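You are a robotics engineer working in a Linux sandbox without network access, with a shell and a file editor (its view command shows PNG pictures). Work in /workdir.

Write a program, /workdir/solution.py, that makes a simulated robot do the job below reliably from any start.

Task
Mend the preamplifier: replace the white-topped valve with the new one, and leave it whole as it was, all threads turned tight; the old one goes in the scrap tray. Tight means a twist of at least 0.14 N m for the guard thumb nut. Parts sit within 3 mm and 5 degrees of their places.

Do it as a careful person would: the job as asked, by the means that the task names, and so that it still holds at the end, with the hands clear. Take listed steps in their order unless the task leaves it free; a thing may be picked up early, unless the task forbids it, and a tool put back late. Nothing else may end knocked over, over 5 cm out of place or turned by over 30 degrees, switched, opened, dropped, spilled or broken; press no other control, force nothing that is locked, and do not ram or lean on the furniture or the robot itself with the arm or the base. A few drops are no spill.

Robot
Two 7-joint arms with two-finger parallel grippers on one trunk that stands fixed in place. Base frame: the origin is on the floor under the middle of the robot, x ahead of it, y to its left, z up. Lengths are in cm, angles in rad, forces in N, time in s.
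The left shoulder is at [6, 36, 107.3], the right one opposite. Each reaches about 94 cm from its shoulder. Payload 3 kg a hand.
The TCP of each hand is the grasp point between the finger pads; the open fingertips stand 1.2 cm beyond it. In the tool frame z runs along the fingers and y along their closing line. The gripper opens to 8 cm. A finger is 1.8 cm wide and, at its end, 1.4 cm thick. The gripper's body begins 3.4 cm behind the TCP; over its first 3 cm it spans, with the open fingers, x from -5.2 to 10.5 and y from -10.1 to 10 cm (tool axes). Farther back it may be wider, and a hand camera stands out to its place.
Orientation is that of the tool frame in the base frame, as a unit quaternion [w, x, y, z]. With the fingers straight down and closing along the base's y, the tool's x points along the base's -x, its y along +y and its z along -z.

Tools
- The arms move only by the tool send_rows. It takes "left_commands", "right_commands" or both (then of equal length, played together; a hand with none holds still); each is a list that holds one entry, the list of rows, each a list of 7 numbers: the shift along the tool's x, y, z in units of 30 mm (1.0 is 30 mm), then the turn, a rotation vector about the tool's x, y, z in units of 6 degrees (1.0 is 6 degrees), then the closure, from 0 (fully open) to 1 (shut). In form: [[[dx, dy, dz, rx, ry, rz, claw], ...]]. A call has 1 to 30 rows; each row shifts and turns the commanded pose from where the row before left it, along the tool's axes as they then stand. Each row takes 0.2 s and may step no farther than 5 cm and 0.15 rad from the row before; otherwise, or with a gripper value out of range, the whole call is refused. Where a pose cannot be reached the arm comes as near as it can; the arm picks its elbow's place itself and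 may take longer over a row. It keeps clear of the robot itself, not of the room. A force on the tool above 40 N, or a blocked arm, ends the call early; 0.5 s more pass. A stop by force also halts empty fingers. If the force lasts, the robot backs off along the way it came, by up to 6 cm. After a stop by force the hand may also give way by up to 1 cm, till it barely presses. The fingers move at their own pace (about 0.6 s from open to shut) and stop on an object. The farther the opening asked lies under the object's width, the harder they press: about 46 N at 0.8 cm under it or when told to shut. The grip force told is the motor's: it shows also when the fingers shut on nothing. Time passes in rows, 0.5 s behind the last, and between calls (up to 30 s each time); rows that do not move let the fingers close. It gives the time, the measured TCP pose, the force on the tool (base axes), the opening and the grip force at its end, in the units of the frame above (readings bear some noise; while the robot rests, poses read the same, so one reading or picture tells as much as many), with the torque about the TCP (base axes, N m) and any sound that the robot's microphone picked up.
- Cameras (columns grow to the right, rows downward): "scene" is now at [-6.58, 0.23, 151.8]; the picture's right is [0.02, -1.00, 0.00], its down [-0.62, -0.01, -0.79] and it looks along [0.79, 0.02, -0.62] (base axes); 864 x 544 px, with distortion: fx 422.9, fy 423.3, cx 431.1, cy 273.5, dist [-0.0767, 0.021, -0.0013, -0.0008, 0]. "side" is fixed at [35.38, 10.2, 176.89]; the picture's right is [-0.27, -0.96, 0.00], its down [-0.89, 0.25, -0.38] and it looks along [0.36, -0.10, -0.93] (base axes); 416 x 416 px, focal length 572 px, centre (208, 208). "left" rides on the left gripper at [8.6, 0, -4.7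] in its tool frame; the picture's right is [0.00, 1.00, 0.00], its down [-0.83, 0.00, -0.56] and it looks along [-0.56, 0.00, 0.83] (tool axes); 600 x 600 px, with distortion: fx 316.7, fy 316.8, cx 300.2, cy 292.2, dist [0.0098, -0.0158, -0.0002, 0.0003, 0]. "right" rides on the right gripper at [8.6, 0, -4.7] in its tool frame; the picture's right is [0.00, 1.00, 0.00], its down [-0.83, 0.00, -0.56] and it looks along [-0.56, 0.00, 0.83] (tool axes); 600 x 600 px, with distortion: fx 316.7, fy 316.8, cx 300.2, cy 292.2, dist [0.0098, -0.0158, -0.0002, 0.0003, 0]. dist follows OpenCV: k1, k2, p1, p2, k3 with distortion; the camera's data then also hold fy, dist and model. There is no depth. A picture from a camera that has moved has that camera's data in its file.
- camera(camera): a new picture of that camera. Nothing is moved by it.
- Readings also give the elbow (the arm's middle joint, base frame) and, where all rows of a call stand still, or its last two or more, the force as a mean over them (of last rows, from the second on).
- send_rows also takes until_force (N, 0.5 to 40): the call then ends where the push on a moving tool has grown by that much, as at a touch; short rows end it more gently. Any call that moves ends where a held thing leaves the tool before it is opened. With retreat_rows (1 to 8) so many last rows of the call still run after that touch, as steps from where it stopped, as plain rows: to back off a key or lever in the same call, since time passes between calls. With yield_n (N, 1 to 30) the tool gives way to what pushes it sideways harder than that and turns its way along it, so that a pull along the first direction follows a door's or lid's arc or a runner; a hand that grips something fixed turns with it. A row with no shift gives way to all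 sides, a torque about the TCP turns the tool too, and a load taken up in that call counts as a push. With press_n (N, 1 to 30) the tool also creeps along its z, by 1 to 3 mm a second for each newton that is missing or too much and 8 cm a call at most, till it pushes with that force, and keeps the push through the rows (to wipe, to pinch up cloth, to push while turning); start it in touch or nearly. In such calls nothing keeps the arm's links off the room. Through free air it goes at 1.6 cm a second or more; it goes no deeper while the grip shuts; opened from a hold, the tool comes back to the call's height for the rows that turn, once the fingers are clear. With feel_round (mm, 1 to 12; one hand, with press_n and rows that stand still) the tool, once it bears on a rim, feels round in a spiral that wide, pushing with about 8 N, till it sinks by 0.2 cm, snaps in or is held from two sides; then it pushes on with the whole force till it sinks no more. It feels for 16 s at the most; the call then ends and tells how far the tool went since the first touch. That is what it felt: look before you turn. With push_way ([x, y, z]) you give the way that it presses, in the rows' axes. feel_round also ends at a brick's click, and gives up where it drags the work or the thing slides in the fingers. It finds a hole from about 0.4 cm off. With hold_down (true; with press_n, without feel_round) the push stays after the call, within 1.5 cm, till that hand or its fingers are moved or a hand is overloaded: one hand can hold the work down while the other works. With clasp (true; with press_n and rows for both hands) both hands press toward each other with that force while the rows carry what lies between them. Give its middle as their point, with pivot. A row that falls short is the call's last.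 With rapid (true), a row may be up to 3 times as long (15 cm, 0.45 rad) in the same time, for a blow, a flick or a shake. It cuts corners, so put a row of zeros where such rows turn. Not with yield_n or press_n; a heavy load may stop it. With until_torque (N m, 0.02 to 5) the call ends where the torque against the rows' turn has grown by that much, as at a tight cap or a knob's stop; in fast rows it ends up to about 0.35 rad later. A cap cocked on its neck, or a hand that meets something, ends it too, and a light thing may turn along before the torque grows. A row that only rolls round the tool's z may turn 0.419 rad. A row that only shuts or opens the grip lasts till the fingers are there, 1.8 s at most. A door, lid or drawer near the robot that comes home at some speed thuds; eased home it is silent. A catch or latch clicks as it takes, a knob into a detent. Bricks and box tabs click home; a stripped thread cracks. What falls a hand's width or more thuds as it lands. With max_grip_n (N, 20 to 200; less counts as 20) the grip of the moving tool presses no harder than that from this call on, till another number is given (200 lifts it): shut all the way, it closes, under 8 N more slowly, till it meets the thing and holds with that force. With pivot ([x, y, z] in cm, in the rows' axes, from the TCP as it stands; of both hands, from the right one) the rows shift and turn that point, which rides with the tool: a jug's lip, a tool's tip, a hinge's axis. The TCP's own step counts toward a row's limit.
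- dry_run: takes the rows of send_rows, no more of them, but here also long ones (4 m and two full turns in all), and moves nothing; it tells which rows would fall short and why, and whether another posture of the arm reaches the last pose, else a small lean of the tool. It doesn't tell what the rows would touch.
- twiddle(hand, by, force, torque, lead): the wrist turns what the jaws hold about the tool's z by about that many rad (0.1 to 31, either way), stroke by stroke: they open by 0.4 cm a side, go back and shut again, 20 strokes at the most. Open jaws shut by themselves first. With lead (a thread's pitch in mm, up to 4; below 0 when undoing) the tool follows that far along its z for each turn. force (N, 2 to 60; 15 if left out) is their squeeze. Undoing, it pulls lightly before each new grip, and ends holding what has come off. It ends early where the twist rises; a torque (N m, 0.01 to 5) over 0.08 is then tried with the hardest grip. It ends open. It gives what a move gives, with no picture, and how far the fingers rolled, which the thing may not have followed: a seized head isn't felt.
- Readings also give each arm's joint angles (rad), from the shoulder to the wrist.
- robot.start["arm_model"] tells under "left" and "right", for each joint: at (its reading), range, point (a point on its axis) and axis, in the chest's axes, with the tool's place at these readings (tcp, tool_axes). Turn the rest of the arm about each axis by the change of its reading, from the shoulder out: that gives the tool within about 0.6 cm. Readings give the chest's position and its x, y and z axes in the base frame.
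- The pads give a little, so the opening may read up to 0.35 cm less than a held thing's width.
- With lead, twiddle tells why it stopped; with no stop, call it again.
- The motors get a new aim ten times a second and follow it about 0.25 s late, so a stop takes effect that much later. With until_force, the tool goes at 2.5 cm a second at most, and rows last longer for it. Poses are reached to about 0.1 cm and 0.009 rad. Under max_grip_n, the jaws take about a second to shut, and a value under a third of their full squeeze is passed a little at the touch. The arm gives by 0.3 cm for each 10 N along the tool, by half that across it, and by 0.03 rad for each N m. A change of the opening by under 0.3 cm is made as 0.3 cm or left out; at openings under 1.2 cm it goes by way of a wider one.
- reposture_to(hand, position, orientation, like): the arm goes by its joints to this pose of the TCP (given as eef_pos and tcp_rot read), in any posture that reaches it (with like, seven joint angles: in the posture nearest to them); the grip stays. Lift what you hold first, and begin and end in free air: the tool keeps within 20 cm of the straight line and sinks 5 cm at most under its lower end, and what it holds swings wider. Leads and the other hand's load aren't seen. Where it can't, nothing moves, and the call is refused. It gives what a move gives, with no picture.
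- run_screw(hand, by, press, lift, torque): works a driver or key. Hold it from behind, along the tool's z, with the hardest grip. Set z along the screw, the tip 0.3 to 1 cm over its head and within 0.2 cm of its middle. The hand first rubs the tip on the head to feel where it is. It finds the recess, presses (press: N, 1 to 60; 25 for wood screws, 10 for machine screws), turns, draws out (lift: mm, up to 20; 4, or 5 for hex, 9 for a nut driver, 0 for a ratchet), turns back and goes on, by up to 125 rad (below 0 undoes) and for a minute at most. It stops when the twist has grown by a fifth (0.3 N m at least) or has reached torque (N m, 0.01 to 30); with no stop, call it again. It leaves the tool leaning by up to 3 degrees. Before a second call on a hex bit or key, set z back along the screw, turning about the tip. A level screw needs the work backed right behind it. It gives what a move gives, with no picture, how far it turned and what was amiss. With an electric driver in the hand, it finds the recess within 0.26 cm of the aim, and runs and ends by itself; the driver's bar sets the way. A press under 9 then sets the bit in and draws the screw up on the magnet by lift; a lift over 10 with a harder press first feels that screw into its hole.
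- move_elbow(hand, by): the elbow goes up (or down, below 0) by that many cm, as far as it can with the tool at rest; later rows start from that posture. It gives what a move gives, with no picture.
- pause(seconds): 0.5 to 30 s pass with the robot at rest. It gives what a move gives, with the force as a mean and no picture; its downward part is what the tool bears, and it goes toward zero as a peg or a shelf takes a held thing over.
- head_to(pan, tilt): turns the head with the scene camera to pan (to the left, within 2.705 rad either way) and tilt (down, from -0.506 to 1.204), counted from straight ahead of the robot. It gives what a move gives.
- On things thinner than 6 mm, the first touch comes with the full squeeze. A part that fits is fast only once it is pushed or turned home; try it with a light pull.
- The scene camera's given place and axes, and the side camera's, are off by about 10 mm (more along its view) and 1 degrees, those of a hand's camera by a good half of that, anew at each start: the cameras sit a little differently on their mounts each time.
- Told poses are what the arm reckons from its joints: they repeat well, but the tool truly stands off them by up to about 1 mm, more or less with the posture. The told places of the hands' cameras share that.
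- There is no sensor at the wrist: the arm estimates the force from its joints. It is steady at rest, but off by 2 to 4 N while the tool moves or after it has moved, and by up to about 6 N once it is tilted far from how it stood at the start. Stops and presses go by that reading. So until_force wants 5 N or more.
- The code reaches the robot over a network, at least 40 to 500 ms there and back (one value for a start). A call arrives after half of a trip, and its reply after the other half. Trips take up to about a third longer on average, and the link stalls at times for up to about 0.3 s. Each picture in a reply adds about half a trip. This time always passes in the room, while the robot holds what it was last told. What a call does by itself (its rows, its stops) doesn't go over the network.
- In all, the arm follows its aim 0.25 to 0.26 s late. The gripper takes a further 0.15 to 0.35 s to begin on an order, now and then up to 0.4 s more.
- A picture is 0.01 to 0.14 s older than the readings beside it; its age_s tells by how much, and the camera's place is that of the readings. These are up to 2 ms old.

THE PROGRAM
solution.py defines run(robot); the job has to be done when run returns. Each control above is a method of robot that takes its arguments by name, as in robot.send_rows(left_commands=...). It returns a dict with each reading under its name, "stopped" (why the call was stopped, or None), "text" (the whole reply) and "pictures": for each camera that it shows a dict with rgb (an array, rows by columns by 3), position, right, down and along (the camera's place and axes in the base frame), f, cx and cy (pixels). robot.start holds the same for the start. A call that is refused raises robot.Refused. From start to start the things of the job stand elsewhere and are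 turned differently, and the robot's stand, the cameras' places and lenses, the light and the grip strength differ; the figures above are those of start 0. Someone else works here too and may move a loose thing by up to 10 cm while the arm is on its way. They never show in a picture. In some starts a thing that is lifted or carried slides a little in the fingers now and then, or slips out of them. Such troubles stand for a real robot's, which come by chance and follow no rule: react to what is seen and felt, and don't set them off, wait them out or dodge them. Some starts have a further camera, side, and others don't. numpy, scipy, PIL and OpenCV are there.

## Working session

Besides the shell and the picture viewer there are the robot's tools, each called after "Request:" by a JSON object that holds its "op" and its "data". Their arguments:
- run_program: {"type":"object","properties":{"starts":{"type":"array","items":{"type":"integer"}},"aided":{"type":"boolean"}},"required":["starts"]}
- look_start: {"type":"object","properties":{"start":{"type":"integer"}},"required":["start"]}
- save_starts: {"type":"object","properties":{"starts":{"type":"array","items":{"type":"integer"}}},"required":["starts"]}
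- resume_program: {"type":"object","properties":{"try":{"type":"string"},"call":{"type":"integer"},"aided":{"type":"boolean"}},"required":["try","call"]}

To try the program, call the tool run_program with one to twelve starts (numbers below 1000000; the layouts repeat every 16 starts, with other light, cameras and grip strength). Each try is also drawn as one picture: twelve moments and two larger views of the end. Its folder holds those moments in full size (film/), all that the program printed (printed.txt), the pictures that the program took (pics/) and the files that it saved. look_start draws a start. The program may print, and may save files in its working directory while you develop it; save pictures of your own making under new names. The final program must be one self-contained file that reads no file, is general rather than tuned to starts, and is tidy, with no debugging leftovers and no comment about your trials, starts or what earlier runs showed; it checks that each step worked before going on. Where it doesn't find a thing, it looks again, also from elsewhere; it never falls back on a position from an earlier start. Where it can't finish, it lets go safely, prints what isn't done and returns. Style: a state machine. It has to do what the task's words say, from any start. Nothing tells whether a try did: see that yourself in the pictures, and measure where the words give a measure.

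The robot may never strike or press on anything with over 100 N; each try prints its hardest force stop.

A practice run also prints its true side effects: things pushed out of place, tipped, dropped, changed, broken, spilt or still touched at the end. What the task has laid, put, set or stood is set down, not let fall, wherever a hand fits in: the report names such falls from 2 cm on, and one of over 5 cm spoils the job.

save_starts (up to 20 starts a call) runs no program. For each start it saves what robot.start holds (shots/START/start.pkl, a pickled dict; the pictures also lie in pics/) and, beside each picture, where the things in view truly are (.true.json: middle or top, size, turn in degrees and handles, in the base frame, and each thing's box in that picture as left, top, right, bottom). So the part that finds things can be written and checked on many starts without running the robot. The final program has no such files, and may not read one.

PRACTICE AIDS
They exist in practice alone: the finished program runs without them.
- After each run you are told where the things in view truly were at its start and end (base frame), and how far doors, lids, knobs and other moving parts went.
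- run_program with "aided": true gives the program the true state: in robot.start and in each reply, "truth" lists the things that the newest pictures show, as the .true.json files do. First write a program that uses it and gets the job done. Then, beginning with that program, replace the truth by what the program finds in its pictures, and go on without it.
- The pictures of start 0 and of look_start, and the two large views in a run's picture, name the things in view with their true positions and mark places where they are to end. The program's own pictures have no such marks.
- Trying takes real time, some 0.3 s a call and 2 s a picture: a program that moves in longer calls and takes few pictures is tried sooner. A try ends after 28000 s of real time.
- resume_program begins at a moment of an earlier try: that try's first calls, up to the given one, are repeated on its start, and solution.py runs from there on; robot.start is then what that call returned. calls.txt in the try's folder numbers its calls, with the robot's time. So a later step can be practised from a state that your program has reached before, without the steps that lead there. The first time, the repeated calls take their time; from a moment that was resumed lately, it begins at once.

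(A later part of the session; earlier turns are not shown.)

```bash
cd /workdir; cat src/60_job.py dev/hooks.py dev/build.sh
```

```text
# ---------------------------------------------------------------- the job

NUT_GRIPS = from_above(1.45, 2.05)
PLATE_GRIPS = from_above(1.35, 4.36, (90, 270))
SHIELD_GRIPS = from_above(8.0, 3.85) + from_above(6.5, 3.85, cost=0.1)
VALVE_GRIPS = from_above(6.1, 2.75, range(0, 360, 10))
VALVE_BY_TOP = from_above(6.1, 2.75, [180])[0]
VALVE_BY_BASE = Grip(frame((-0.5, 0, 2.4), -EZ, EY, EX), 3.08)
VALVE_CROSSWISE = [Grip(frame((0, 0, z), EZ, -EY, EX) @ turn(EY, pitch) @ turn(EZ, flip), 2.75, cost)
                   for z in (5.7, 6.2) for pitch, flip, cost in ((-12, 0, 0.0), (0, 0, 0.1), (10, 0, 0.3))]

ON_STUD = Socket(0.6, 0.08)
OVER_STUDS = Socket(2.1, 0.08, ((0, -STUD_Y, 0), (0, STUD_Y, 0)))
OVER_VALVE = Socket(8.4, 0.1)
INTO_SOCKET = Socket(1.4, 0.09, ((-0.4, 0, 0), (0.4, 0, 0)))
INTO_HOLDER = Socket(1.4, 0.11)
THREAD, PITCH_MM, TIGHT = 0.5, 0.8, 0.22


class State(Enum):
    SURVEY = "find the parts"
    STAND_VALVE = "stand the new valve in the holder"
    UNDO_NUTS = "undo the thumb nuts"
    LIFT_PLATE = "take off the guard plate"
    LIFT_SHIELD = "take off the shield"
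    SCRAP_VALVE = "put the old valve in the scrap tray"
    FIT_VALVE = "fit the new valve"
    FIT_SHIELD = "put the shield back"
    FIT_PLATE = "put the guard plate back"
    TIGHTEN_NUTS = "tighten the thumb nuts"
    INSPECT = "check the work"
    DONE = "done"


class Job(Worker):
    """The state machine. Each state's method does what is still missing of its step and names the next state."""

    def __init__(self, robot):
        self.amp, self.tray, self.holder = Part("preamplifier", AMP), Part("scrap tray", TRAY), Part("holder", HOLDER)
        self.new, self.old = Part("new valve", VALVE), Part("old valve", VALVE, self.amp, shift(z=4.6))
        self.shield = Part("shield", SHIELD, self.amp, shift(z=CHASSIS_TOP))
        self.plate = Part("guard plate", PLATE, self.amp, shift(z=13.42))
        self.nuts = [Part(f"{name} nut", NUT, self.amp, shift(0, y, 14.4)) for name, y in (("left", STUD_Y), ("right", -STUD_Y))]
        self.tight, self.refused = set(), robot.Refused
        super().__init__(robot, [self.amp, self.tray, self.holder, self.new, self.old, self.shield, self.plate, *self.nuts])

    def run(self, state=State.SURVEY):
        failures, trouble = Counter(), None
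        while state is not State.DONE:
            try:
                if trouble:
                    self.recover(state, trouble)
                state, trouble = getattr(self, state.name.lower())(), None
            except (Trouble, self.refused) as error:
                print(f"Trying to {state.value}: {error}")
                trouble = error
                failures[state] += 1
                if failures[state] > 7:
                    return self.give_up(state)
        for arm in self.arms:
            self.go_home(arm)
        print("The preamplifier is mended.")

    def recover(self, state, trouble):
        """Gets the hands free and finds out where things are now."""
        for arm in self.arms:
            with suppress(Moved):
                self.check_hold(arm)
            if not self.room.load(arm) and arm.claw == 1:
                arm.jaws(arm.gap + 1.8)
        self.back_out()
        if state is not State.SURVEY and (not isinstance(trouble, Moved) or any(part.lost for part in self.room.parts)):
            self.take_stock(self.amp.pose[:3, 3])

    def give_up(self, state):
        """Sets down whatever is held, clears the hands and tells what is left to do."""
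        with suppress(Trouble, self.refused):
            self.back_out()
        for arm in self.arms:
            for _ in range(3):
                with suppress(Trouble, self.refused):
                    if self.room.load(arm):
                        self.set_aside(self.room.load(arm))
                    self.go_home(arm)
        steps = list(State)
        print("Not done:", "; ".join(step.value for step in steps[steps.index(state):-1]))

    # ------------------------------------------------------------ finding the parts

    def pair(self, arm, T):
        views = []
        for y in (-2.5, 2.5):
            self.travel(arm, T @ shift(y=y))
            views.append(arm.picture())
        return views

    def find_amp(self):
        """Finds the bench and the preamplifier on it, roughly. Gives the arm that saw it and its pictures."""
        for arm, y in zip(self.arms * 2, (18, -12, 42, -40)):
            pair = self.pair(arm, pose((50, y, 120)) @ turn(EY, -15) @ DOWN)
            with suppress(Trouble):
                self.room.chart([pair], pair)
                if self.seek(pair, self.amp):
                    return arm, pair
        raise Trouble("the preamplifier is not in sight")

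    def calibrate(self, arm, views):
        """Learns from views all round the preamplifier how the camera sits on the hand, and where that truly is."""
        target = carry(self.amp.pose, (1, 0, 9))
        for yaw, tilt, roll in ((0, 25, 0), (70, 0, 0), (0, 0, -20), (-70, 0, 0), (-130, 0, 0)):
            views = views + [self.gaze(arm, target, yaw * arm.side, 23, tilt, roll * arm.side)]
        views, bodies = [view for view in views if view], [part.body for part in (self.amp, *self.riders(self.amp))]
        for _ in range(3):
            arm.camera.fix = np.eye(4)
            move, support = fit(views, bodies, self.amp.pose, (0.6, 0.6, 0.6, 0, 0, 1.5), camera=arm.camera)
            if support > 0.48:
                self.amp.pose = move @ self.amp.pose
                return views
            bodies = [(shapes, move @ T) for shapes, T in bodies]
            self.amp.pose = move @ self.amp.pose
        arm.camera.fix = np.eye(4)
        raise Trouble(f"the {arm.name} camera's views of the preamplifier do not agree")

    def survey(self):
        for part in self.room.parts:
            part.lost = part.parent is None
        first, pair = self.find_amp()
        pairs, views, heights = [pair], [], []
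        for arm in (first, self.other(first)):
            pairs.append(self.pair(arm, pose(self.amp.pose[:3, 3] + (-9, 27 * arm.side, 29)) @ turn(EY, -10) @ DOWN))
            views += self.calibrate(arm, [view for pair in pairs for view in pair if view.camera is arm.camera])
            heights.append(self.amp.pose[2, 3])
        self.amp.local[2, 3] = np.mean(heights)
        self.room.chart(pairs, views, np.mean(heights))
        self.take_stock(self.amp.pose[:3, 3], [pair[0] for pair in pairs[1:]] + views[5:9:2])
        self.room.chart(pairs, views, np.mean(heights))
        return State.STAND_VALVE

    # ------------------------------------------------------------ the valves

    def set_aside(self, part):
        self.park(part, [(self.tray.middle, 15), (self.holder.middle, 9)])

    def hand_over(self, valve, grip):
        """Passes a valve from one hand to the other: one holds its top and the other its base."""
        giver, taker = valve.parent, self.other(valve.parent)
        upper = taker if grip is VALVE_BY_TOP else giver
        valve.pose = giver.pose @ inv(self.grips[valve].pose) if grip is VALVE_BY_TOP else valve.pose
        if grip is VALVE_BY_BASE:
            valve.local = valve.local @ turn(EZ, heading(inv(valve.local)[:3, 0]))
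        places = lattice(np.arange(-16, 5, 4), np.arange(-28, 13, 4), (12, 18, 24)) + self.amp.pose[:3, 3]
        meetings = np.concatenate([pose(places) @ turn(EY, -lean) @ turn(EX, -tilt * upper.side) @ turn(EZ, 90 * upper.side)
                                   for lean in (0, 25) for tilt in (35, 50)])
        inset = self.room.inset(meetings[:, :3, 3])
        rating = np.clip(inset, -2, 3) / 4 - (meetings[:, 2, 3] - self.room.height) / 25
        rating[gaps([(VALVE.shapes, np.eye(4))], meetings, self.room.obstacles(giver, self.arms))[0] < 3] = -np.inf
        for arm, T, gap in ((giver, inv(valve.local) @ shift(z=-6), grip.opening), (giver, inv(valve.local), giver.gap),
                            (taker, grip.pose @ shift(z=-7), grip.opening), (taker, grip.pose, grip.opening)):
            usable = rating > -np.inf
            if usable.any():
                rating[usable] += self.room.ease(arm, meetings[usable] @ T, gap, 0, [valve, *self.arms]) / 2
        if rating.max() == -np.inf:
            raise Trouble("the hands can't meet")
        self.travel(giver, meetings[rating.argmax()] @ inv(valve.local))
        taker.jaws(grip.opening)
        self.travel(taker, valve.pose @ grip.pose @ shift(z=-7), alone=False)
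        self.check_hold(giver, self.look(giver))
        taker.settle(valve.pose @ grip.pose @ shift(z=-7))
        self.way_out = taker, taker.pose
        taker.creep(valve.pose @ grip.pose)
        opening = self.grips[valve].opening
        self.close_on(taker, valve, grip)
        giver.jaws(opening)
        self.way_out = giver, giver.pose @ shift(z=-6)
        self.back_out()
        self.check_hold(taker, self.look(taker))

    def into_holder(self, goals):
        self.holder.kind = HOLDER
        goal = self.best_goal(self.new, goals, 4)
        if goal is None:
            self.set_aside(self.new)
            raise Moved("the holder can't be reached with that grip")
        goal = self.feel_in(self.new, self.holder, inv(self.holder.pose) @ goal, INTO_HOLDER)
        self.let_go(self.new, self.holder, goal, 5)
        self.holder.kind = FULL_HOLDER

    def stand_valve(self):
        valve = self.new
        if valve.parent in (self.holder, self.amp):
            return State.UNDO_NUTS
        if not self.take(valve, VALVE_CROSSWISE, all_round(self.holder.pose @ IN_HOLDER)):
            if not self.take(valve, [VALVE_BY_BASE], arms=[self.other(self.nearest_arm(self.holder.middle))]):
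                raise Trouble("no grip suits the new valve")
        if self.grips[valve] is VALVE_BY_BASE:
            self.hand_over(valve, VALVE_BY_TOP)
        self.into_holder(all_round(self.holder.pose @ IN_HOLDER))
        return State.UNDO_NUTS

    def scrap_valve(self):
        valve, taker = self.old, self.nearest_arm(self.tray.middle)
        if valve.parent is self.tray:
            return State.FIT_VALVE
        if not (self.take(valve, VALVE_GRIPS, arms=[self.other(taker)], lifts=(5, 0)) if valve.parent
                else self.take(valve, [VALVE_BY_BASE])):
            raise Trouble("no grip suits the old valve")
        if self.grips[valve] is not VALVE_BY_BASE:
            self.hand_over(valve, VALVE_BY_BASE)
        arm, goals, costs = valve.parent, [], []
        for yaw, z, roll, dip in itertools.product((0, 180), (3.0, 3.3, 3.6), (0, -12, 12), (12, 4)):
            goals.append(self.tray.pose @ shift(z=z) @ turn(EZ, yaw) @ turn(EY, 90 + dip) @ turn(EZ, roll) @ shift(z=-4.1))
            costs.append(2 * z - dip / 30)
        goal = self.best_goal(valve, goals, 4, np.array(costs))
        if goal is None:
            raise Trouble("the tray can't be reached")
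        local = inv(self.tray.pose) @ goal
        self.travel(arm, raised(goal @ inv(valve.local), 5))
        self.review(arm, self.tray)
        arm.settle(raised(self.tray.pose @ local @ inv(valve.local), 5))
        self.way_out = arm, arm.pose
        arm.creep(self.tray.pose @ local @ inv(valve.local))
        self.let_go(valve, self.tray, None, 8)
        self.room.parts.remove(valve)
        return State.FIT_VALVE

    def find_stripe(self, arm):
        """Looks round the valve in the holder, and turns its model so that the stripe is on its -x side."""
        valve, yaws, found = self.new, [0, 75 * arm.side, -75 * arm.side, -135 * arm.side, 130 * arm.side], False
        while yaws:
            if self.gaze(arm, carry(valve.pose, (0, 0, 3)), yaws.pop(0), 17) is None:
                continue
            view = self.review(arm, self.holder)
            T, support = self.measure([view], valve, 0.1)
            if support > 0.25:
                valve.pose = T
            angle, square = stripe(view, valve.pose, self.room.bodies([valve], arm.camera))
            if angle is not None:
                valve.pose = valve.pose @ turn(EZ, angle - 180)
                if square > 0.85 or found:
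                    return True
                found, yaws = True, [heading(valve.pose[:3, 0])]
        return found

    def fit_valve(self):
        valve, seat = self.new, self.old.seat
        if valve.parent is self.amp:
            return State.FIT_SHIELD
        if valve.parent in self.arms:
            self.into_holder(all_round(self.holder.pose @ IN_HOLDER))
        if valve.parent is not self.holder:
            return State.STAND_VALVE
        found = self.find_stripe(self.nearest_arm(valve.middle))
        arm = found and self.take(valve, VALVE_GRIPS, [self.amp.pose @ seat])
        if not arm:
            goals = [valve.pose @ turn(EZ, yaw) for yaw in (-135, -90, 90, 135, 180)]
            if not self.take(valve, VALVE_GRIPS, goals):
                raise Trouble("no grip suits the valve in the holder")
            self.into_holder(goals)
            raise Moved("the valve had to be turned in the holder")
        self.holder.kind = HOLDER
        goal = self.feel_in(valve, self.amp, seat, INTO_SOCKET)
        for force in (27, 30):
            arm.play([arm.pose] * 8, press_n=force)
            if "snap" in arm.readings["text"]:
                break
        else:
            raise Trouble("the valve does not snap home")
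        self.let_go(valve, self.amp, goal, 5)
        return State.FIT_SHIELD

    # ------------------------------------------------------------ the guard

    def undo_nuts(self):
        for nut in self.nuts:
            if nut.parent is self.amp:
                choice = self.choose(nut, NUT_GRIPS, joint_room=1.5)
                if choice is None:
                    raise Trouble(f"the {nut.name} can't be reached")
                arm, grip = choice
                self.reach_for(arm, nut, grip)
                for _ in range(8):
                    reply = arm.twiddle(by=-12.5, force=20, torque=0.5, lead=-PITCH_MM)
                    if "come off" in reply["text"]:
                        break
                else:
                    raise Trouble(f"the {nut.name} does not come off")
                nut.pose = arm.pose @ inv(grip.pose)
                self.close_on(arm, nut, grip)
                self.lift(arm, 3)
            if nut.parent:
                self.set_aside(nut)
        return State.LIFT_PLATE

    def take_off(self, part, grips, lift):
        if part.parent:
            if not self.take(part, grips, lifts=(lift, 0)):
                raise Trouble(f"the {part.name} can't be reached")
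            self.set_aside(part)

    def lift_plate(self):
        self.take_off(self.plate, PLATE_GRIPS, 4)
        return State.LIFT_SHIELD

    def lift_shield(self):
        self.take_off(self.shield, SHIELD_GRIPS, 10)
        return State.SCRAP_VALVE

    def put_back(self, part, grips, seats, socket, joint_room=0.45):
        """Fetches a part and lowers it onto the first of the lists of seats that can be reached. It stays in the hand."""
        for locals_ in seats:
            goals = [self.amp.pose @ local for local in locals_]
            goal = self.best_goal(part, goals, socket.depth + 2, 0.0, joint_room) if self.take(part, grips, goals, lifts=(4, socket.depth + 2)) else None
            if goal is not None:
                return self.feel_in(part, self.amp, inv(self.amp.pose) @ goal, socket)
        raise Trouble(f"no grip suits the {part.name}")

    def fit_shield(self):
        shield = self.shield
        if shield.parent is not self.amp:
            goal = self.put_back(shield, SHIELD_GRIPS, ([shield.seat], all_round(shield.seat, 45)), OVER_VALVE)
            self.let_go(shield, self.amp, goal, 4.5)
        return State.FIT_PLATE

    def fit_plate(self):
        plate = self.plate
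        if plate.parent is not self.amp:
            goal = self.put_back(plate, PLATE_GRIPS, ([plate.seat], all_round(plate.seat, 180)), OVER_STUDS)
            self.let_go(plate, self.amp, goal, 4)
        return State.TIGHTEN_NUTS

    def tighten_nuts(self):
        for nut in self.nuts[::-1]:
            if nut in self.tight:
                continue
            if nut.parent is self.amp:
                choice = self.choose(nut, NUT_GRIPS, joint_room=1.5)
                if choice is None:
                    raise Trouble(f"the {nut.name} can't be reached")
                arm = choice[0]
                self.reach_for(arm, nut, choice[1])
            else:
                self.put_back(nut, NUT_GRIPS, [all_round(raised(nut.seat, THREAD), 30)], ON_STUD, 1.5)
                arm = nut.parent
                nut.attach(self.amp, self.amp.pose @ nut.seat)
            for _ in range(6):
                reply = arm.twiddle(by=12.5, force=20, torque=TIGHT, lead=PITCH_MM)
                if "torque asked" in reply["text"]:
                    break
            else:
                raise Trouble(f"the {nut.name} does not come tight")
            self.tight.add(nut)
            self.back_out()
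        return State.INSPECT

    def inspect(self):
        return State.DONE


def run(robot):
    Job(robot).run()


# ======== dev hooks: logging against the truth, state dumps for resuming
import os, pickle, time, traceback, glob, json
np.set_printoptions(suppress=True, precision=2, linewidth=200)
_log = open("log.txt", "w", buffering=1)
_J, _N, _CPU = [None], [0], [time.process_time()]
TRUE = {"guard plate": ("guard plate", .49), "shield": ("valve shield", 4.33), "left nut": ("guard thumb nut", .75), "right nut": ("guard thumb nut", .75),
        "new valve": ("valve", 4.1), "old valve": ("white-topped valve", 4.1), "holder": ("valve holder", 1.), "scrap tray": ("scrap tray", 1.2)}
def log(*a):
    t = _J[0].arms[0].readings["time_s"] if _J[0] else 0
    print(f"[{_N[0]} {t:.0f}s]", *a, file=_log)
def terr(part, T=None, frame_=None):
    if part.name not in TRUE: return ""
    name, z = TRUE[part.name]; T = part.pose if T is None else T; c = carry(T, (0, 0, z))
    ts = [t for t in _J[0].arms[0].readings.get("truth", []) if t["name"] == name and "centre" in t]
    if not ts: return ""
    t = min(ts, key=lambda t: np.linalg.norm(t["centre"] - c)); e = c - t["centre"]
    return f"ERR {e if frame_ is None else e @ frame_[:3, :3]} yaw {heading(T[:3, 0]):.1f}/{t['yaw']} tilt {between(T[:3, 2], EZ):.1f}/{t['tilt']}"
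def wrap_(cls, name, after=None, before=None):
    f = getattr(cls, name)
    def g(self, *a, **k):
        if before: before(self, *a, **k)
        r = f(self, *a, **k)
        if after: after(self, r, *a, **k)
        return r
    setattr(cls, name, g)
def _call(self, r, tool, **k):
    _N[0] += 1
    extra = [l[:200] for l in r["text"].split("\n") if l.strip() and not l.startswith(("left_", "right_", "chest", "head", "time_s", "truth", "left joints", "right joints"))]
    if tool == "camera": extra = []
    opts = {a: b for a, b in k.items() if not a.endswith("commands") and a not in ("hand", "camera")}
    rows = k.get(self.name + "_commands", [[]])[0]
    cpu = time.process_time() - _CPU[0]; _CPU[0] += cpu
    log(f"    {self.name[0]} {tool} {len(rows) or ''} {opts or ''} p={self.pose[:3, 3]} yaw={heading(-self.pose[:3, 0]):.1f} lean={between(self.pose[:3, 2], -EZ):.1f} F={self.reading('ft_force')} gap={self.gap} q={self.reading('joint angles')} cpu={cpu:.1f}", *extra)
wrap_(Arm, "call", _call)
wrap_(Worker, "measure", lambda s, r, views, part, *a, **k: log(f"  measure {part.name} sup={r[1]:.2f} d={r[0][:3, 3] - part.pose[:3, 3]} at {r[0][:3, 3]} {heading(r[0][:3, 0]):.2f}", terr(part, r[0])))
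wrap_(Worker, "confirm", lambda s, r, views, part, *a, **k: r is False and log(f"  NOT CONFIRMED {part.name}"))
wrap_(Worker, "seek", lambda s, r, views, part, *a, **k: log(f"  seek {part.name} {r}", *((part.pose[:3, 3], terr(part)) if r else ())))
wrap_(Worker, "hold_fit", before=lambda s, arm, part, move, sup: log(f"  hold {part.name} sup={sup:.2f} move={(inv(arm.pose) @ move @ arm.pose)[:3, 3]} {np.degrees(rotvec(inv(arm.pose) @ move @ arm.pose))[1]:.1f} belief", terr(part, None, arm.pose), "fit", terr(part, move @ part.pose, arm.pose)))
wrap_(Worker, "probe", before=lambda s, part, goal, h: log(f"  probe {part.name} off={(part.pose[:3, 3] - goal[:3, 3])} yaw={heading((inv(goal) @ part.pose)[:3, 0]):.2f}"))
wrap_(Worker, "choose", lambda s, r, part, *a, **k: log(f"  choose {part.name}", r and (r[0].name, r[1].pose[:3, 3], r[1].pose[:3, 2])))
wrap_(Worker, "let_go", before=lambda s, part, parent, T, lift: log(f"  let go {part.name} {part.pose[:3, 3]}", None if T is None else T[:3, 3]))
wrap_(Job, "calibrate", lambda s, r, arm, views: log(f"  calibrated {arm.name} n={len(r)} amp {s.amp.pose[:3, 3]} {heading(s.amp.pose[:3, 0]):.2f} fix {arm.camera.fix[:3, 3]}", terr(s.shield)))
wrap_(Job, "find_stripe", lambda s, r, arm: log(f"  stripe {r}", terr(s.new)))
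wrap_(Job, "recover", before=lambda s, state, trouble: log(f"TROUBLE {state.name}: {trouble}"))
KINDS = {k: v for k, v in globals().items() if isinstance(v, Kind)}
GRIPS_ = lambda: {f"{k}": v for k, v in globals().items() if isinstance(v, Grip)}
def dump(s, state):
    ref = lambda p: None if p is None else p.name
    parts = [s.amp, s.tray, s.holder, s.new, s.old, s.shield, s.plate, *s.nuts]
    d = dict(state=state, parts={p.name: (ref(p.parent), p.local, p.lost, [k for k, v in KINDS.items() if v is p.kind][0], p in s.room.parts, p in s.tight) for p in parts},
             room=(s.room.height, s.room.edge, s.room.wood, s.room.clutter), cams=[(a.camera.fix, a.camera.wood, a.claw) for a in s.arms], model=s.arms[0].readings["arm_model"],
             grips={p.name: tuple(g) for p, g in s.grips.items()}, call=_N[0])
    pickle.dump(d, open(f"state_{_N[0]:04d}.pkl", "wb"))
for st in list(State)[:-1]:
    wrap_(Job, st.name.lower(), before=lambda s, st=st: (log(f"STATE {st.name}"), dump(s, st.name)))
def restore(robot, d):
    j = Job(robot); parts = {p.name: p for p in j.room.parts}; things = {**parts, **{a.name: a for a in j.arms}, None: None}
    for n, (parent, local, lost, kind, there, tight) in d["parts"].items():
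        p = parts[n]; p.parent, p.local, p.lost, p.kind = things[parent], local, lost, KINDS[kind]
        if not there: j.room.parts.remove(p)
        if tight: j.tight.add(p)
    j.room.height, j.room.edge, j.room.wood, j.room.clutter = d["room"]
    for a, c in zip(j.arms, d["cams"]): a.camera.fix, a.camera.wood, a.claw = c
    j.grips = {parts[n]: next((v for v in GRIPS_().values() if np.allclose(v.pose, g[0])), Grip(*g)) for n, g in d["grips"].items()}
    return j
def run(robot):
    try:
        if "arm_model" not in robot.start or robot.start["time_s"] > 1:
            d = pickle.load(open(open("/workdir/dev/resume.txt").read().strip(), "rb"))
            robot.start["arm_model"] = d["model"]; _N[0] = d["call"]
            _J[0] = restore(robot, d); _J[0].run(State[d["state"]])
        else:
            _J[0] = Job(robot); _J[0].run()
    except Exception:
        traceback.print_exc(file=_log); raise
#!/bin/bash
# build.sh [dev]: concatenates src into solution.py; with "dev" appends the logging hooks
cd /workdir; cat src/*.py > solution.py
if [ "$1" = dev ]; then cat dev/hooks.py >> solution.py; fi
python -m py_compile solution.py
```

```bash
cd /workdir; dev/build.sh dev; wc -l solution.py
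```

```text
1681 solution.py
```

Request:
{"op": "run_program", "data": {"starts": [5], "aided": true}}

```text
start 5: the program ran to its end; ended at 138 s after 83 calls; force stops 0; side effects: none; picture: runs/019_start5/film.png
truly, at the start (base frame, cm): guard plate middle [71.1, 10.0, 93.9], turned -90.0 degrees; valve middle [71.8, 34.0, 81.5], turned 119.0 degrees; valve shield middle [71.1, 10.0, 88.8], turned -90.0 degrees; guard thumb nut middle [71.1, 15.6, 95.1], turned -90.0 degrees; guard thumb nut middle [71.1, 4.4, 95.1], turned -90.0 degrees; white-topped valve middle [71.1, 10.0, 88.7], turned -90.0 degrees; scrap tray top [71.9, -22.6, 80.4], turned -113.0 degrees; valve holder middle [72.1, 23.8, 81.0], turned -92.0 degrees; valve preamplifier middle [72.3, 10.0, 87.7], turned -90.0 degrees
truly, at the end (base frame, cm): guard plate middle [71.1, 10.0, 93.9], turned -90.0 degrees; valve middle [71.8, 34.0, 81.5], turned 119.0 degrees; valve shield middle [71.1, 10.0, 88.8], turned -90.0 degrees; guard thumb nut middle [71.1, 15.6, 95.1], turned -90.0 degrees; guard thumb nut middle [71.1, 4.4, 95.1], turned -90.0 degrees; white-topped valve middle [71.1, 10.0, 88.7], turned -90.0 degrees; scrap tray top [71.9, -22.6, 80.4], turned -113.0 degrees
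truly, parts that move: top sideboard drawer slides from 0 (shut) to 308 (open) mm: 0 at the start, 0 to 0 on the way, 0 at the end
Trying to stand the new valve in the holder: no grip suits the new valve
Trying to stand the new valve in the holder: no grip suits the new valve
Trying to stand the new valve in the holder: no grip suits the new valve
Trying to stand the new valve in the holder: no grip suits the new valve
Trying to stand the new valve in the holder: no grip suits the new valve
Trying to stand the new valve in the holder: no grip suits the new valve
Trying to stand the new valve in the holder: no grip suits the new valve
Trying to stand the new valve in the holder: no grip suits the new valve
Not done: stand the new valve in the holder; undo the thumb nuts; take off the guard plate; take off the shield; put the old valve in the scrap tray; fit the new valve; put the shield back; put the guard plate back; tighten the thumb nuts; check the work
```

```bash
cd /workdir; cut -c1-230 runs/019_start5/log.txt | head -90
```

```text
[0 0s] STATE SURVEY
[1 2s]     r send_rows 7  p=[ 48.01 -35.95 118.28] yaw=-0.1 lean=0.1 F=[ 0.9 -1.2  1.2] gap=7.99 q=[ 0.14 -0.45 -0.12  2.23 -0.05  1.35  0.05] cpu=0.1
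[2 4s]     l send_rows 7  p=[ 49.94  15.51 119.97] yaw=0.1 lean=14.7 F=[ 1.2  0.2 -0.6] gap=7.99 q=[ 0.14 -0.4   0.29  2.2   0.01  1.08  0.42] cpu=0.0
[3 4s]     l camera   p=[ 49.94  15.51 119.97] yaw=0.1 lean=14.7 F=[ 1.2  0.2 -0.6] gap=7.99 q=[ 0.14 -0.4   0.29  2.2   0.01  1.08  0.42] cpu=0.0
[4 5s]     l send_rows 3  p=[ 50.03  20.5  120.03] yaw=0.0 lean=15.3 F=[ 0.3 -0.9  0.6] gap=7.99 q=[ 0.12 -0.46  0.21  2.27  0.01  1.07  0.32] cpu=0.0
[5 5s]     l camera   p=[ 50.03  20.5  120.03] yaw=0.0 lean=15.3 F=[ 0.3 -0.9  0.6] gap=7.99 q=[ 0.12 -0.46  0.21  2.27  0.01  1.07  0.32] cpu=0.0
[5 5s]   seek preamplifier True [71.58 10.02 80.  ] 
[6 9s]     l send_rows 8  p=[ 62.65  34.54 109.  ] yaw=-0.0 lean=10.0 F=[ 0.7  0.1 -0.4] gap=7.99 q=[ 0.   -0.04  0.03  2.12 -0.    0.89  0.03] cpu=1.4
[7 9s]     l camera   p=[ 62.65  34.54 109.  ] yaw=-0.0 lean=10.0 F=[ 0.7  0.1 -0.4] gap=7.99 q=[ 0.   -0.04  0.03  2.12 -0.    0.89  0.03] cpu=0.0
[8 10s]     l send_rows 3  p=[ 62.57  39.54 108.99] yaw=-0.0 lean=10.0 F=[ 1.2 -1.8  1. ] gap=7.99 q=[-0.04 -0.04 -0.02  2.12  0.01  0.89 -0.07] cpu=0.0
[9 10s]     l camera   p=[ 62.57  39.54 108.99] yaw=-0.0 lean=10.0 F=[ 1.2 -1.8  1. ] gap=7.99 q=[-0.04 -0.04 -0.02  2.12  0.01  0.89 -0.07] cpu=0.0
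[10 13s]     l send_rows 10  p=[ 62.92  12.07 100.35] yaw=2.1 lean=25.2 F=[ 2.6  0.1 -0.5] gap=7.99 q=[ 0.22  0.14  0.18  2.24 -0.1   0.33  0.48] cpu=0.1
[11 13s]     l camera   p=[ 62.92  12.07 100.35] yaw=2.1 lean=25.2 F=[ 2.6  0.1 -0.5] gap=7.99 q=[ 0.22  0.14  0.18  2.24 -0.1   0.33  0.48] cpu=0.0
[12 16s]     l send_rows 12  p=[ 71.11   5.95 103.3 ] yaw=69.9 lean=0.2 F=[ 0.2 -1.3  1.1] gap=7.99 q=[ 0.41  0.57  0.03  1.35 -0.02  1.22  1.66] cpu=0.1
[13 16s]     l camera   p=[ 71.11   5.95 103.3 ] yaw=69.9 lean=0.2 F=[ 0.2 -1.3  1.1] gap=7.99 q=[ 0.41  0.57  0.03  1.35 -0.02  1.22  1.66] cpu=0.0
[14 20s]     l send_rows 12  p=[ 70.14  14.77 103.04] yaw=-1.4 lean=20.0 F=[ 0.7 -1.7  0.4] gap=7.99 q=[0.01 0.47 0.28 1.56 0.24 1.18 0.15] cpu=0.1
[15 20s]     l camera   p=[ 70.14  14.77 103.04] yaw=-1.4 lean=20.0 F=[ 0.7 -1.7  0.4] gap=7.99 q=[0.01 0.47 0.28 1.56 0.24 1.18 0.15] cpu=0.0
[16 23s]     l send_rows 12  p=[ 71.19  14.03 103.39] yaw=-69.9 lean=0.3 F=[ 0.1 -1.2  2.4] gap=7.99 q=[ 0.04  0.49  0.36  1.52 -0.17  1.17 -0.8 ] cpu=0.1
[17 23s]     l camera   p=[ 71.19  14.03 103.39] yaw=-69.9 lean=0.3 F=[ 0.1 -1.2  2.4] gap=7.99 q=[ 0.04  0.49  0.36  1.52 -0.17  1.17 -0.8 ] cpu=0.0
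[18 26s]     l send_rows 10  p=[ 75.32  13.29 103.4 ] yaw=-129.9 lean=0.3 F=[ 0.7 -1.2  1.3] gap=7.99 q=[-0.02  0.68  0.49  1.25 -0.31  1.29 -1.8 ] cpu=0.1
[19 26s]     l camera   p=[ 75.32  13.29 103.4 ] yaw=-129.9 lean=0.3 F=[ 0.7 -1.2  1.3] gap=7.99 q=[-0.02  0.68  0.49  1.25 -0.31  1.29 -1.8 ] cpu=0.0
[19 26s]   calibrated left n=9 amp [71.1   9.92 79.95] 0.17 fix [-0.52 -0.25  0.19] ERR [ 0.   -0.08 -0.07] yaw 0.2/-90.0 tilt 0.0/0
[20 31s]     l send_rows 20  p=[ 47.95  36.05 118.27] yaw=-0.1 lean=0.4 F=[ 1.3 -1.1  1. ] gap=7.99 q=[-0.36 -0.47  0.3   2.24  0.14  1.35 -0.13] cpu=0.8
[21 34s]     r send_rows 8  p=[ 62.13 -19.54 108.97] yaw=0.1 lean=10.0 F=[-0.3  0.2  0.5] gap=7.99 q=[ 0.24  0.01  0.05  2.05 -0.06  0.91  0.33] cpu=0.0
[22 34s]     r camera   p=[ 62.13 -19.54 108.97] yaw=0.1 lean=10.0 F=[-0.3  0.2  0.5] gap=7.99 q=[ 0.24  0.01  0.05  2.05 -0.06  0.91  0.33] cpu=0.0
[23 35s]     r send_rows 3  p=[ 62.01 -14.62 108.92] yaw=0.1 lean=10.0 F=[-0.1 -0.7  0.7] gap=7.99 q=[ 0.28  0.06  0.1   1.99 -0.09  0.93  0.43] cpu=0.0
[24 35s]     r camera   p=[ 62.01 -14.62 108.92] yaw=0.1 lean=10.0 F=[-0.1 -0.7  0.7] gap=7.99 q=[ 0.28  0.06  0.1   1.99 -0.09  0.93  0.43] cpu=0.0
[25 37s]     r send_rows 8  p=[ 63.24   6.6  100.45] yaw=-2.9 lean=25.0 F=[0.3 0.1 1.5] gap=7.99 q=[ 0.48  0.4   0.17  1.86 -0.17  0.46  0.76] cpu=0.1
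[26 37s]     r camera   p=[ 63.24   6.6  100.45] yaw=-2.9 lean=25.0 F=[0.3 0.1 1.5] gap=7.99 q=[ 0.48  0.4   0.17  1.86 -0.17  0.46  0.76] cpu=0.0
[27 40s]     r send_rows 9  p=[ 66.87  11.49 102.85] yaw=-49.9 lean=11.9 F=[1.3 0.8 1.3] gap=7.99 q=[ 0.64  0.64  0.03  1.3  -0.03  0.99  1.55] cpu=0.1
[28 40s]     r camera   p=[ 66.87  11.49 102.85] yaw=-49.9 lean=11.9 F=[1.3 0.8 1.3] gap=7.99 q=[ 0.64  0.64  0.03  1.3  -0.03  0.99  1.55] cpu=0.0
[29 42s]     r send_rows 9  p=[ 68.36   4.11 102.26] yaw=2.3 lean=23.1 F=[1.1 1.2 1. ] gap=7.99 q=[0.24 0.59 0.33 1.46 0.22 0.96 0.36] cpu=0.1
[30 42s]     r camera   p=[ 68.36   4.11 102.26] yaw=2.3 lean=23.1 F=[1.1 1.2 1. ] gap=7.99 q=[0.24 0.59 0.33 1.46 0.22 0.96 0.36] cpu=0.0
[31 46s]     r send_rows 12  p=[ 70.65   5.95 103.36] yaw=69.9 lean=0.2 F=[0.3 0.2 1.2] gap=7.99 q=[ 0.4   0.86  0.34  0.9  -0.25  1.42 -0.56] cpu=0.1
[32 46s]     r camera   p=[ 70.65   5.95 103.36] yaw=69.9 lean=0.2 F=[0.3 0.2 1.2] gap=7.99 q=[ 0.4   0.86  0.34  0.9  -0.25  1.42 -0.56] cpu=0.0
[33 49s]     r send_rows 10  p=[ 72.41   4.93 103.14] yaw=130.0 lean=12.0 F=[ 0.1 -1.1  0.8] gap=7.99 q=[ 0.21  0.73  0.5   1.23 -0.37  1.05 -1.55] cpu=0.1
[34 49s]     r camera   p=[ 72.41   4.93 103.14] yaw=130.0 lean=12.0 F=[ 0.1 -1.1  0.8] gap=7.99 q=[ 0.21  0.73  0.5   1.23 -0.37  1.05 -1.55] cpu=0.0
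[34 49s]   calibrated right n=7 amp [71.07  9.88 80.  ] -0.24 fix [ 0.29  0.31 -0.73] ERR [-0.03 -0.12 -0.02] yaw -0.2/-90.0 tilt 0.0/0
[34 49s]   measure preamplifier sup=0.62 d=[0.01 0.04 0.  ] at [71.08  9.92 79.98] 0.13 
[34 49s]   seek scrap tray True [ 72.03 -22.82  79.98] ERR [ 0.13 -0.22 -0.02] yaw 66.7/-113.0 tilt 0.0/0
[34 49s]   seek holder True [72.07 23.74 79.98] ERR [-0.03 -0.06 -0.02] yaw -2.3/-92.0 tilt 0.0/0
[34 49s]   seek new valve True [69.   31.04 81.7 ] ERR [ 0.05 -0.03  0.03] yaw -134.2/119.0 tilt 92.4/93
[34 49s] STATE STAND_VALVE
[34 49s]   choose new valve None
[34 49s]   choose new valve None
[34 49s] TROUBLE STAND_VALVE: no grip suits the new valve
[35 60s]     r send_rows 20  p=[ 47.97 -35.9  118.42] yaw=-0.1 lean=0.3 F=[0.6 0.7 1.2] gap=7.99 q=[-0.27 -0.46  0.22  2.23  0.1   1.35 -0.09] cpu=6.9
[36 62s]     l send_rows 8  p=[58.08 32.18 99.75] yaw=0.1 lean=9.5 F=[ 1.5 -0.7  1.6] gap=7.99 q=[-0.34 -0.06  0.42  2.38  0.03  0.64  0.06] cpu=0.0
[37 62s]     l camera   p=[58.08 32.18 99.75] yaw=0.1 lean=9.5 F=[ 1.5 -0.7  1.6] gap=7.99 q=[-0.34 -0.06  0.42  2.38  0.03  0.64  0.06] cpu=0.0
[38 65s]     l send_rows 8  p=[ 47.98  36.06 118.37] yaw=-0.2 lean=0.5 F=[ 0.4 -1.3  0.8] gap=7.99 q=[-0.37 -0.47  0.3   2.24  0.14  1.35 -0.13] cpu=0.1
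[39 67s]     r send_rows 10  p=[ 58.3  -13.38  99.8 ] yaw=-0.5 lean=9.7 F=[ 0.7 -0.7  0.3] gap=7.99 q=[-0.12  0.09  0.53  2.22 -0.09  0.68  0.48] cpu=0.0
[40 67s]     r camera   p=[ 58.3  -13.38  99.8 ] yaw=-0.5 lean=9.7 F=[ 0.7 -0.7  0.3] gap=7.99 q=[-0.12  0.09  0.53  2.22 -0.09  0.68  0.48] cpu=0.0
[40 67s]   measure preamplifier sup=0.55 d=[ 0.13 -0.14  0.  ] at [71.22  9.78 79.98] 0.08 
[40 67s]   measure holder sup=0.72 d=[ 0.07 -0.06  0.  ] at [72.14 23.68 79.98] -2.25 
[40 67s]   measure new valve sup=0.56 d=[-0.02 -0.04  0.  ] at [68.98 30.99 81.7 ] -134.08 ERR [ 0.03 -0.07  0.03] yaw -134.1/119.0 tilt 92.4/93
[40 67s] STATE STAND_VALVE
[40 67s]   choose new valve None
[40 67s]   choose new valve None
[40 67s] TROUBLE STAND_VALVE: no grip suits the new valve
[41 70s]     r send_rows 10  p=[ 48.12 -36.1  118.25] yaw=0.3 lean=0.3 F=[ 0.  -0.7  1.6] gap=7.99 q=[-0.29 -0.45  0.24  2.23  0.1   1.36 -0.1 ] cpu=0.3
[42 72s]     l send_rows 8  p=[58.24 32.05 99.84] yaw=0.4 lean=9.7 F=[ 2.4 -1.4 -0.4] gap=7.99 q=[-0.35 -0.05  0.43  2.38  0.03  0.64  0.06] cpu=0.0
[43 72s]     l camera   p=[58.24 32.05 99.84] yaw=0.4 lean=9.7 F=[ 2.4 -1.4 -0.4] gap=7.99 q=[-0.35 -0.05  0.43  2.38  0.03  0.64  0.06] cpu=0.0
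[44 75s]     l send_rows 8  p=[ 48.01  36.09 118.25] yaw=-0.2 lean=0.5 F=[-0.5 -1.5  1.1] gap=7.99 q=[-0.38 -0.47  0.3   2.24  0.14  1.35 -0.14] cpu=0.1
[45 78s]     r send_rows 10  p=[ 58.52 -13.42 100.01] yaw=-0.5 lean=10.3 F=[ 0.6 -0.5  0.5] gap=7.99 q=[-0.14  0.09  0.55  2.22 -0.09  0.67  0.47] cpu=0.0
[46 78s]     r camera   p=[ 58.52 -13.42 100.01] yaw=-0.5 lean=10.3 F=[ 0.6 -0.5  0.5] gap=7.99 q=[-0.14  0.09  0.55  2.22 -0.09  0.67  0.47] cpu=0.0
[46 78s]   measure preamplifier sup=0.54 d=[-0.03  0.03  0.  ] at [71.19  9.82 79.98] 0.11 
[46 78s]   measure holder sup=0.69 d=[-0.04  0.02  0.  ] at [72.1  23.69 79.98] -2.38 
[46 78s]   measure new valve sup=0.58 d=[-0.05  0.01  0.  ] at [68.93 31.   81.7 ] -133.92 ERR [-0.03 -0.05  0.03] yaw -133.9/119.0 tilt 92.4/93
[46 78s] STATE STAND_VALVE
[46 78s]   choose new valve None
[46 78s]   choose new valve None
[46 78s] TROUBLE STAND_VALVE: no grip suits the new valve
[47 80s]     r send_rows 10  p=[ 48.06 -36.01 118.4 ] yaw=0.0 lean=0.3 F=[ 0.7 -0.6  1. ] gap=7.99 q=[-0.32 -0.46  0.26  2.23  0.12  1.35 -0.11] cpu=0.3
[48 83s]     l send_rows 8  p=[58.2  32.09 99.84] yaw=0.3 lean=9.8 F=[0.1 0.2 1.3] gap=7.99 q=[-0.36 -0.05  0.43  2.38  0.03  0.64  0.06] cpu=0.0
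[49 83s]     l camera   p=[58.2  32.09 99.84] yaw=0.3 lean=9.8 F=[0.1 0.2 1.3] gap=7.99 q=[-0.36 -0.05  0.43  2.38  0.03  0.64  0.06] cpu=0.0
[50 85s]     l send_rows 8  p=[ 48.03  36.12 118.29] yaw=-0.1 lean=0.4 F=[ 1.4 -0.9  2.2] gap=7.99 q=[-0.38 -0.47  0.31  2.24  0.14  1.35 -0.13] cpu=0.1
[51 88s]     r send_rows 10  p=[ 58.35 -13.31 100.  ] yaw=-0.3 lean=9.8 F=[ 0.6 -1.1  1.2] gap=7.99 q=[-0.16  0.09  0.58  2.22 -0.09  0.68  0.47] cpu=0.0
[52 88s]     r camera   p=[ 58.35 -13.31 100.  ] yaw=-0.3 lean=9.8 F=[ 0.6 -1.1  1.2] gap=7.99 q=[-0.16  0.09  0.58  2.22 -0.09  0.68  0.47] cpu=0.0
[52 88s]   measure preamplifier sup=0.56 d=[ 0.05 -0.03  0.  ] at [71.23  9.79 79.98] 0.11 
[52 88s]   measure holder sup=0.68 d=[ 0.05 -0.    0.  ] at [72.15 23.69 79.98] -2.04 
[52 88s]   measure new valve sup=0.55 d=[ 0.03 -0.02  0.  ] at [68.96 30.99 81.7 ] -134.16 ERR [ 0.01 -0.08  0.03] yaw -134.2/119.0 tilt 92.4/93
[52 88s] STATE STAND_VALVE
[52 88s]   choose new valve None
[52 88s]   choose new valve None
[52 88s] TROUBLE STAND_VALVE: no grip suits the new valve
[53 91s]     r send_rows 10  p=[ 48.13 -36.14 118.21] yaw=0.2 lean=0.5 F=[0.8 0.  1.1] gap=7.99 q=[-0.33 -0.46  0.26  2.23  0.13  1.36 -0.12] cpu=0.3
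[54 93s]     l send_rows 8  p=[58.24 32.03 99.76] yaw=-0.2 lean=9.8 F=[ 2.4 -0.8  1.5] gap=7.99 q=[-0.36 -0.05  0.43  2.38  0.04  0.64  0.04] cpu=0.0
[55 93s]     l camera   p=[58.24 32.03 99.76] yaw=-0.2 lean=9.8 F=[ 2.4 -0.8  1.5] gap=7.99 q=[-0.36 -0.05  0.43  2.38  0.04  0.64  0.04] cpu=0.0
[56 95s]     l send_rows 8  p=[ 47.99  35.86 118.37] yaw=0.1 lean=0.2 F=[ 0.  -1.6  0.5] gap=7.99 q=[-0.39 -0.47  0.32  2.23  0.14  1.36 -0.13] cpu=0.1
[57 98s]     r send_rows 10  p=[ 58.53 -13.48  99.88] yaw=-0.1 lean=10.3 F=[-0.6  0.6  1.2] gap=7.99 q=[-0.17  0.09  0.58  2.22 -0.1   0.67  0.48] cpu=0.0
```

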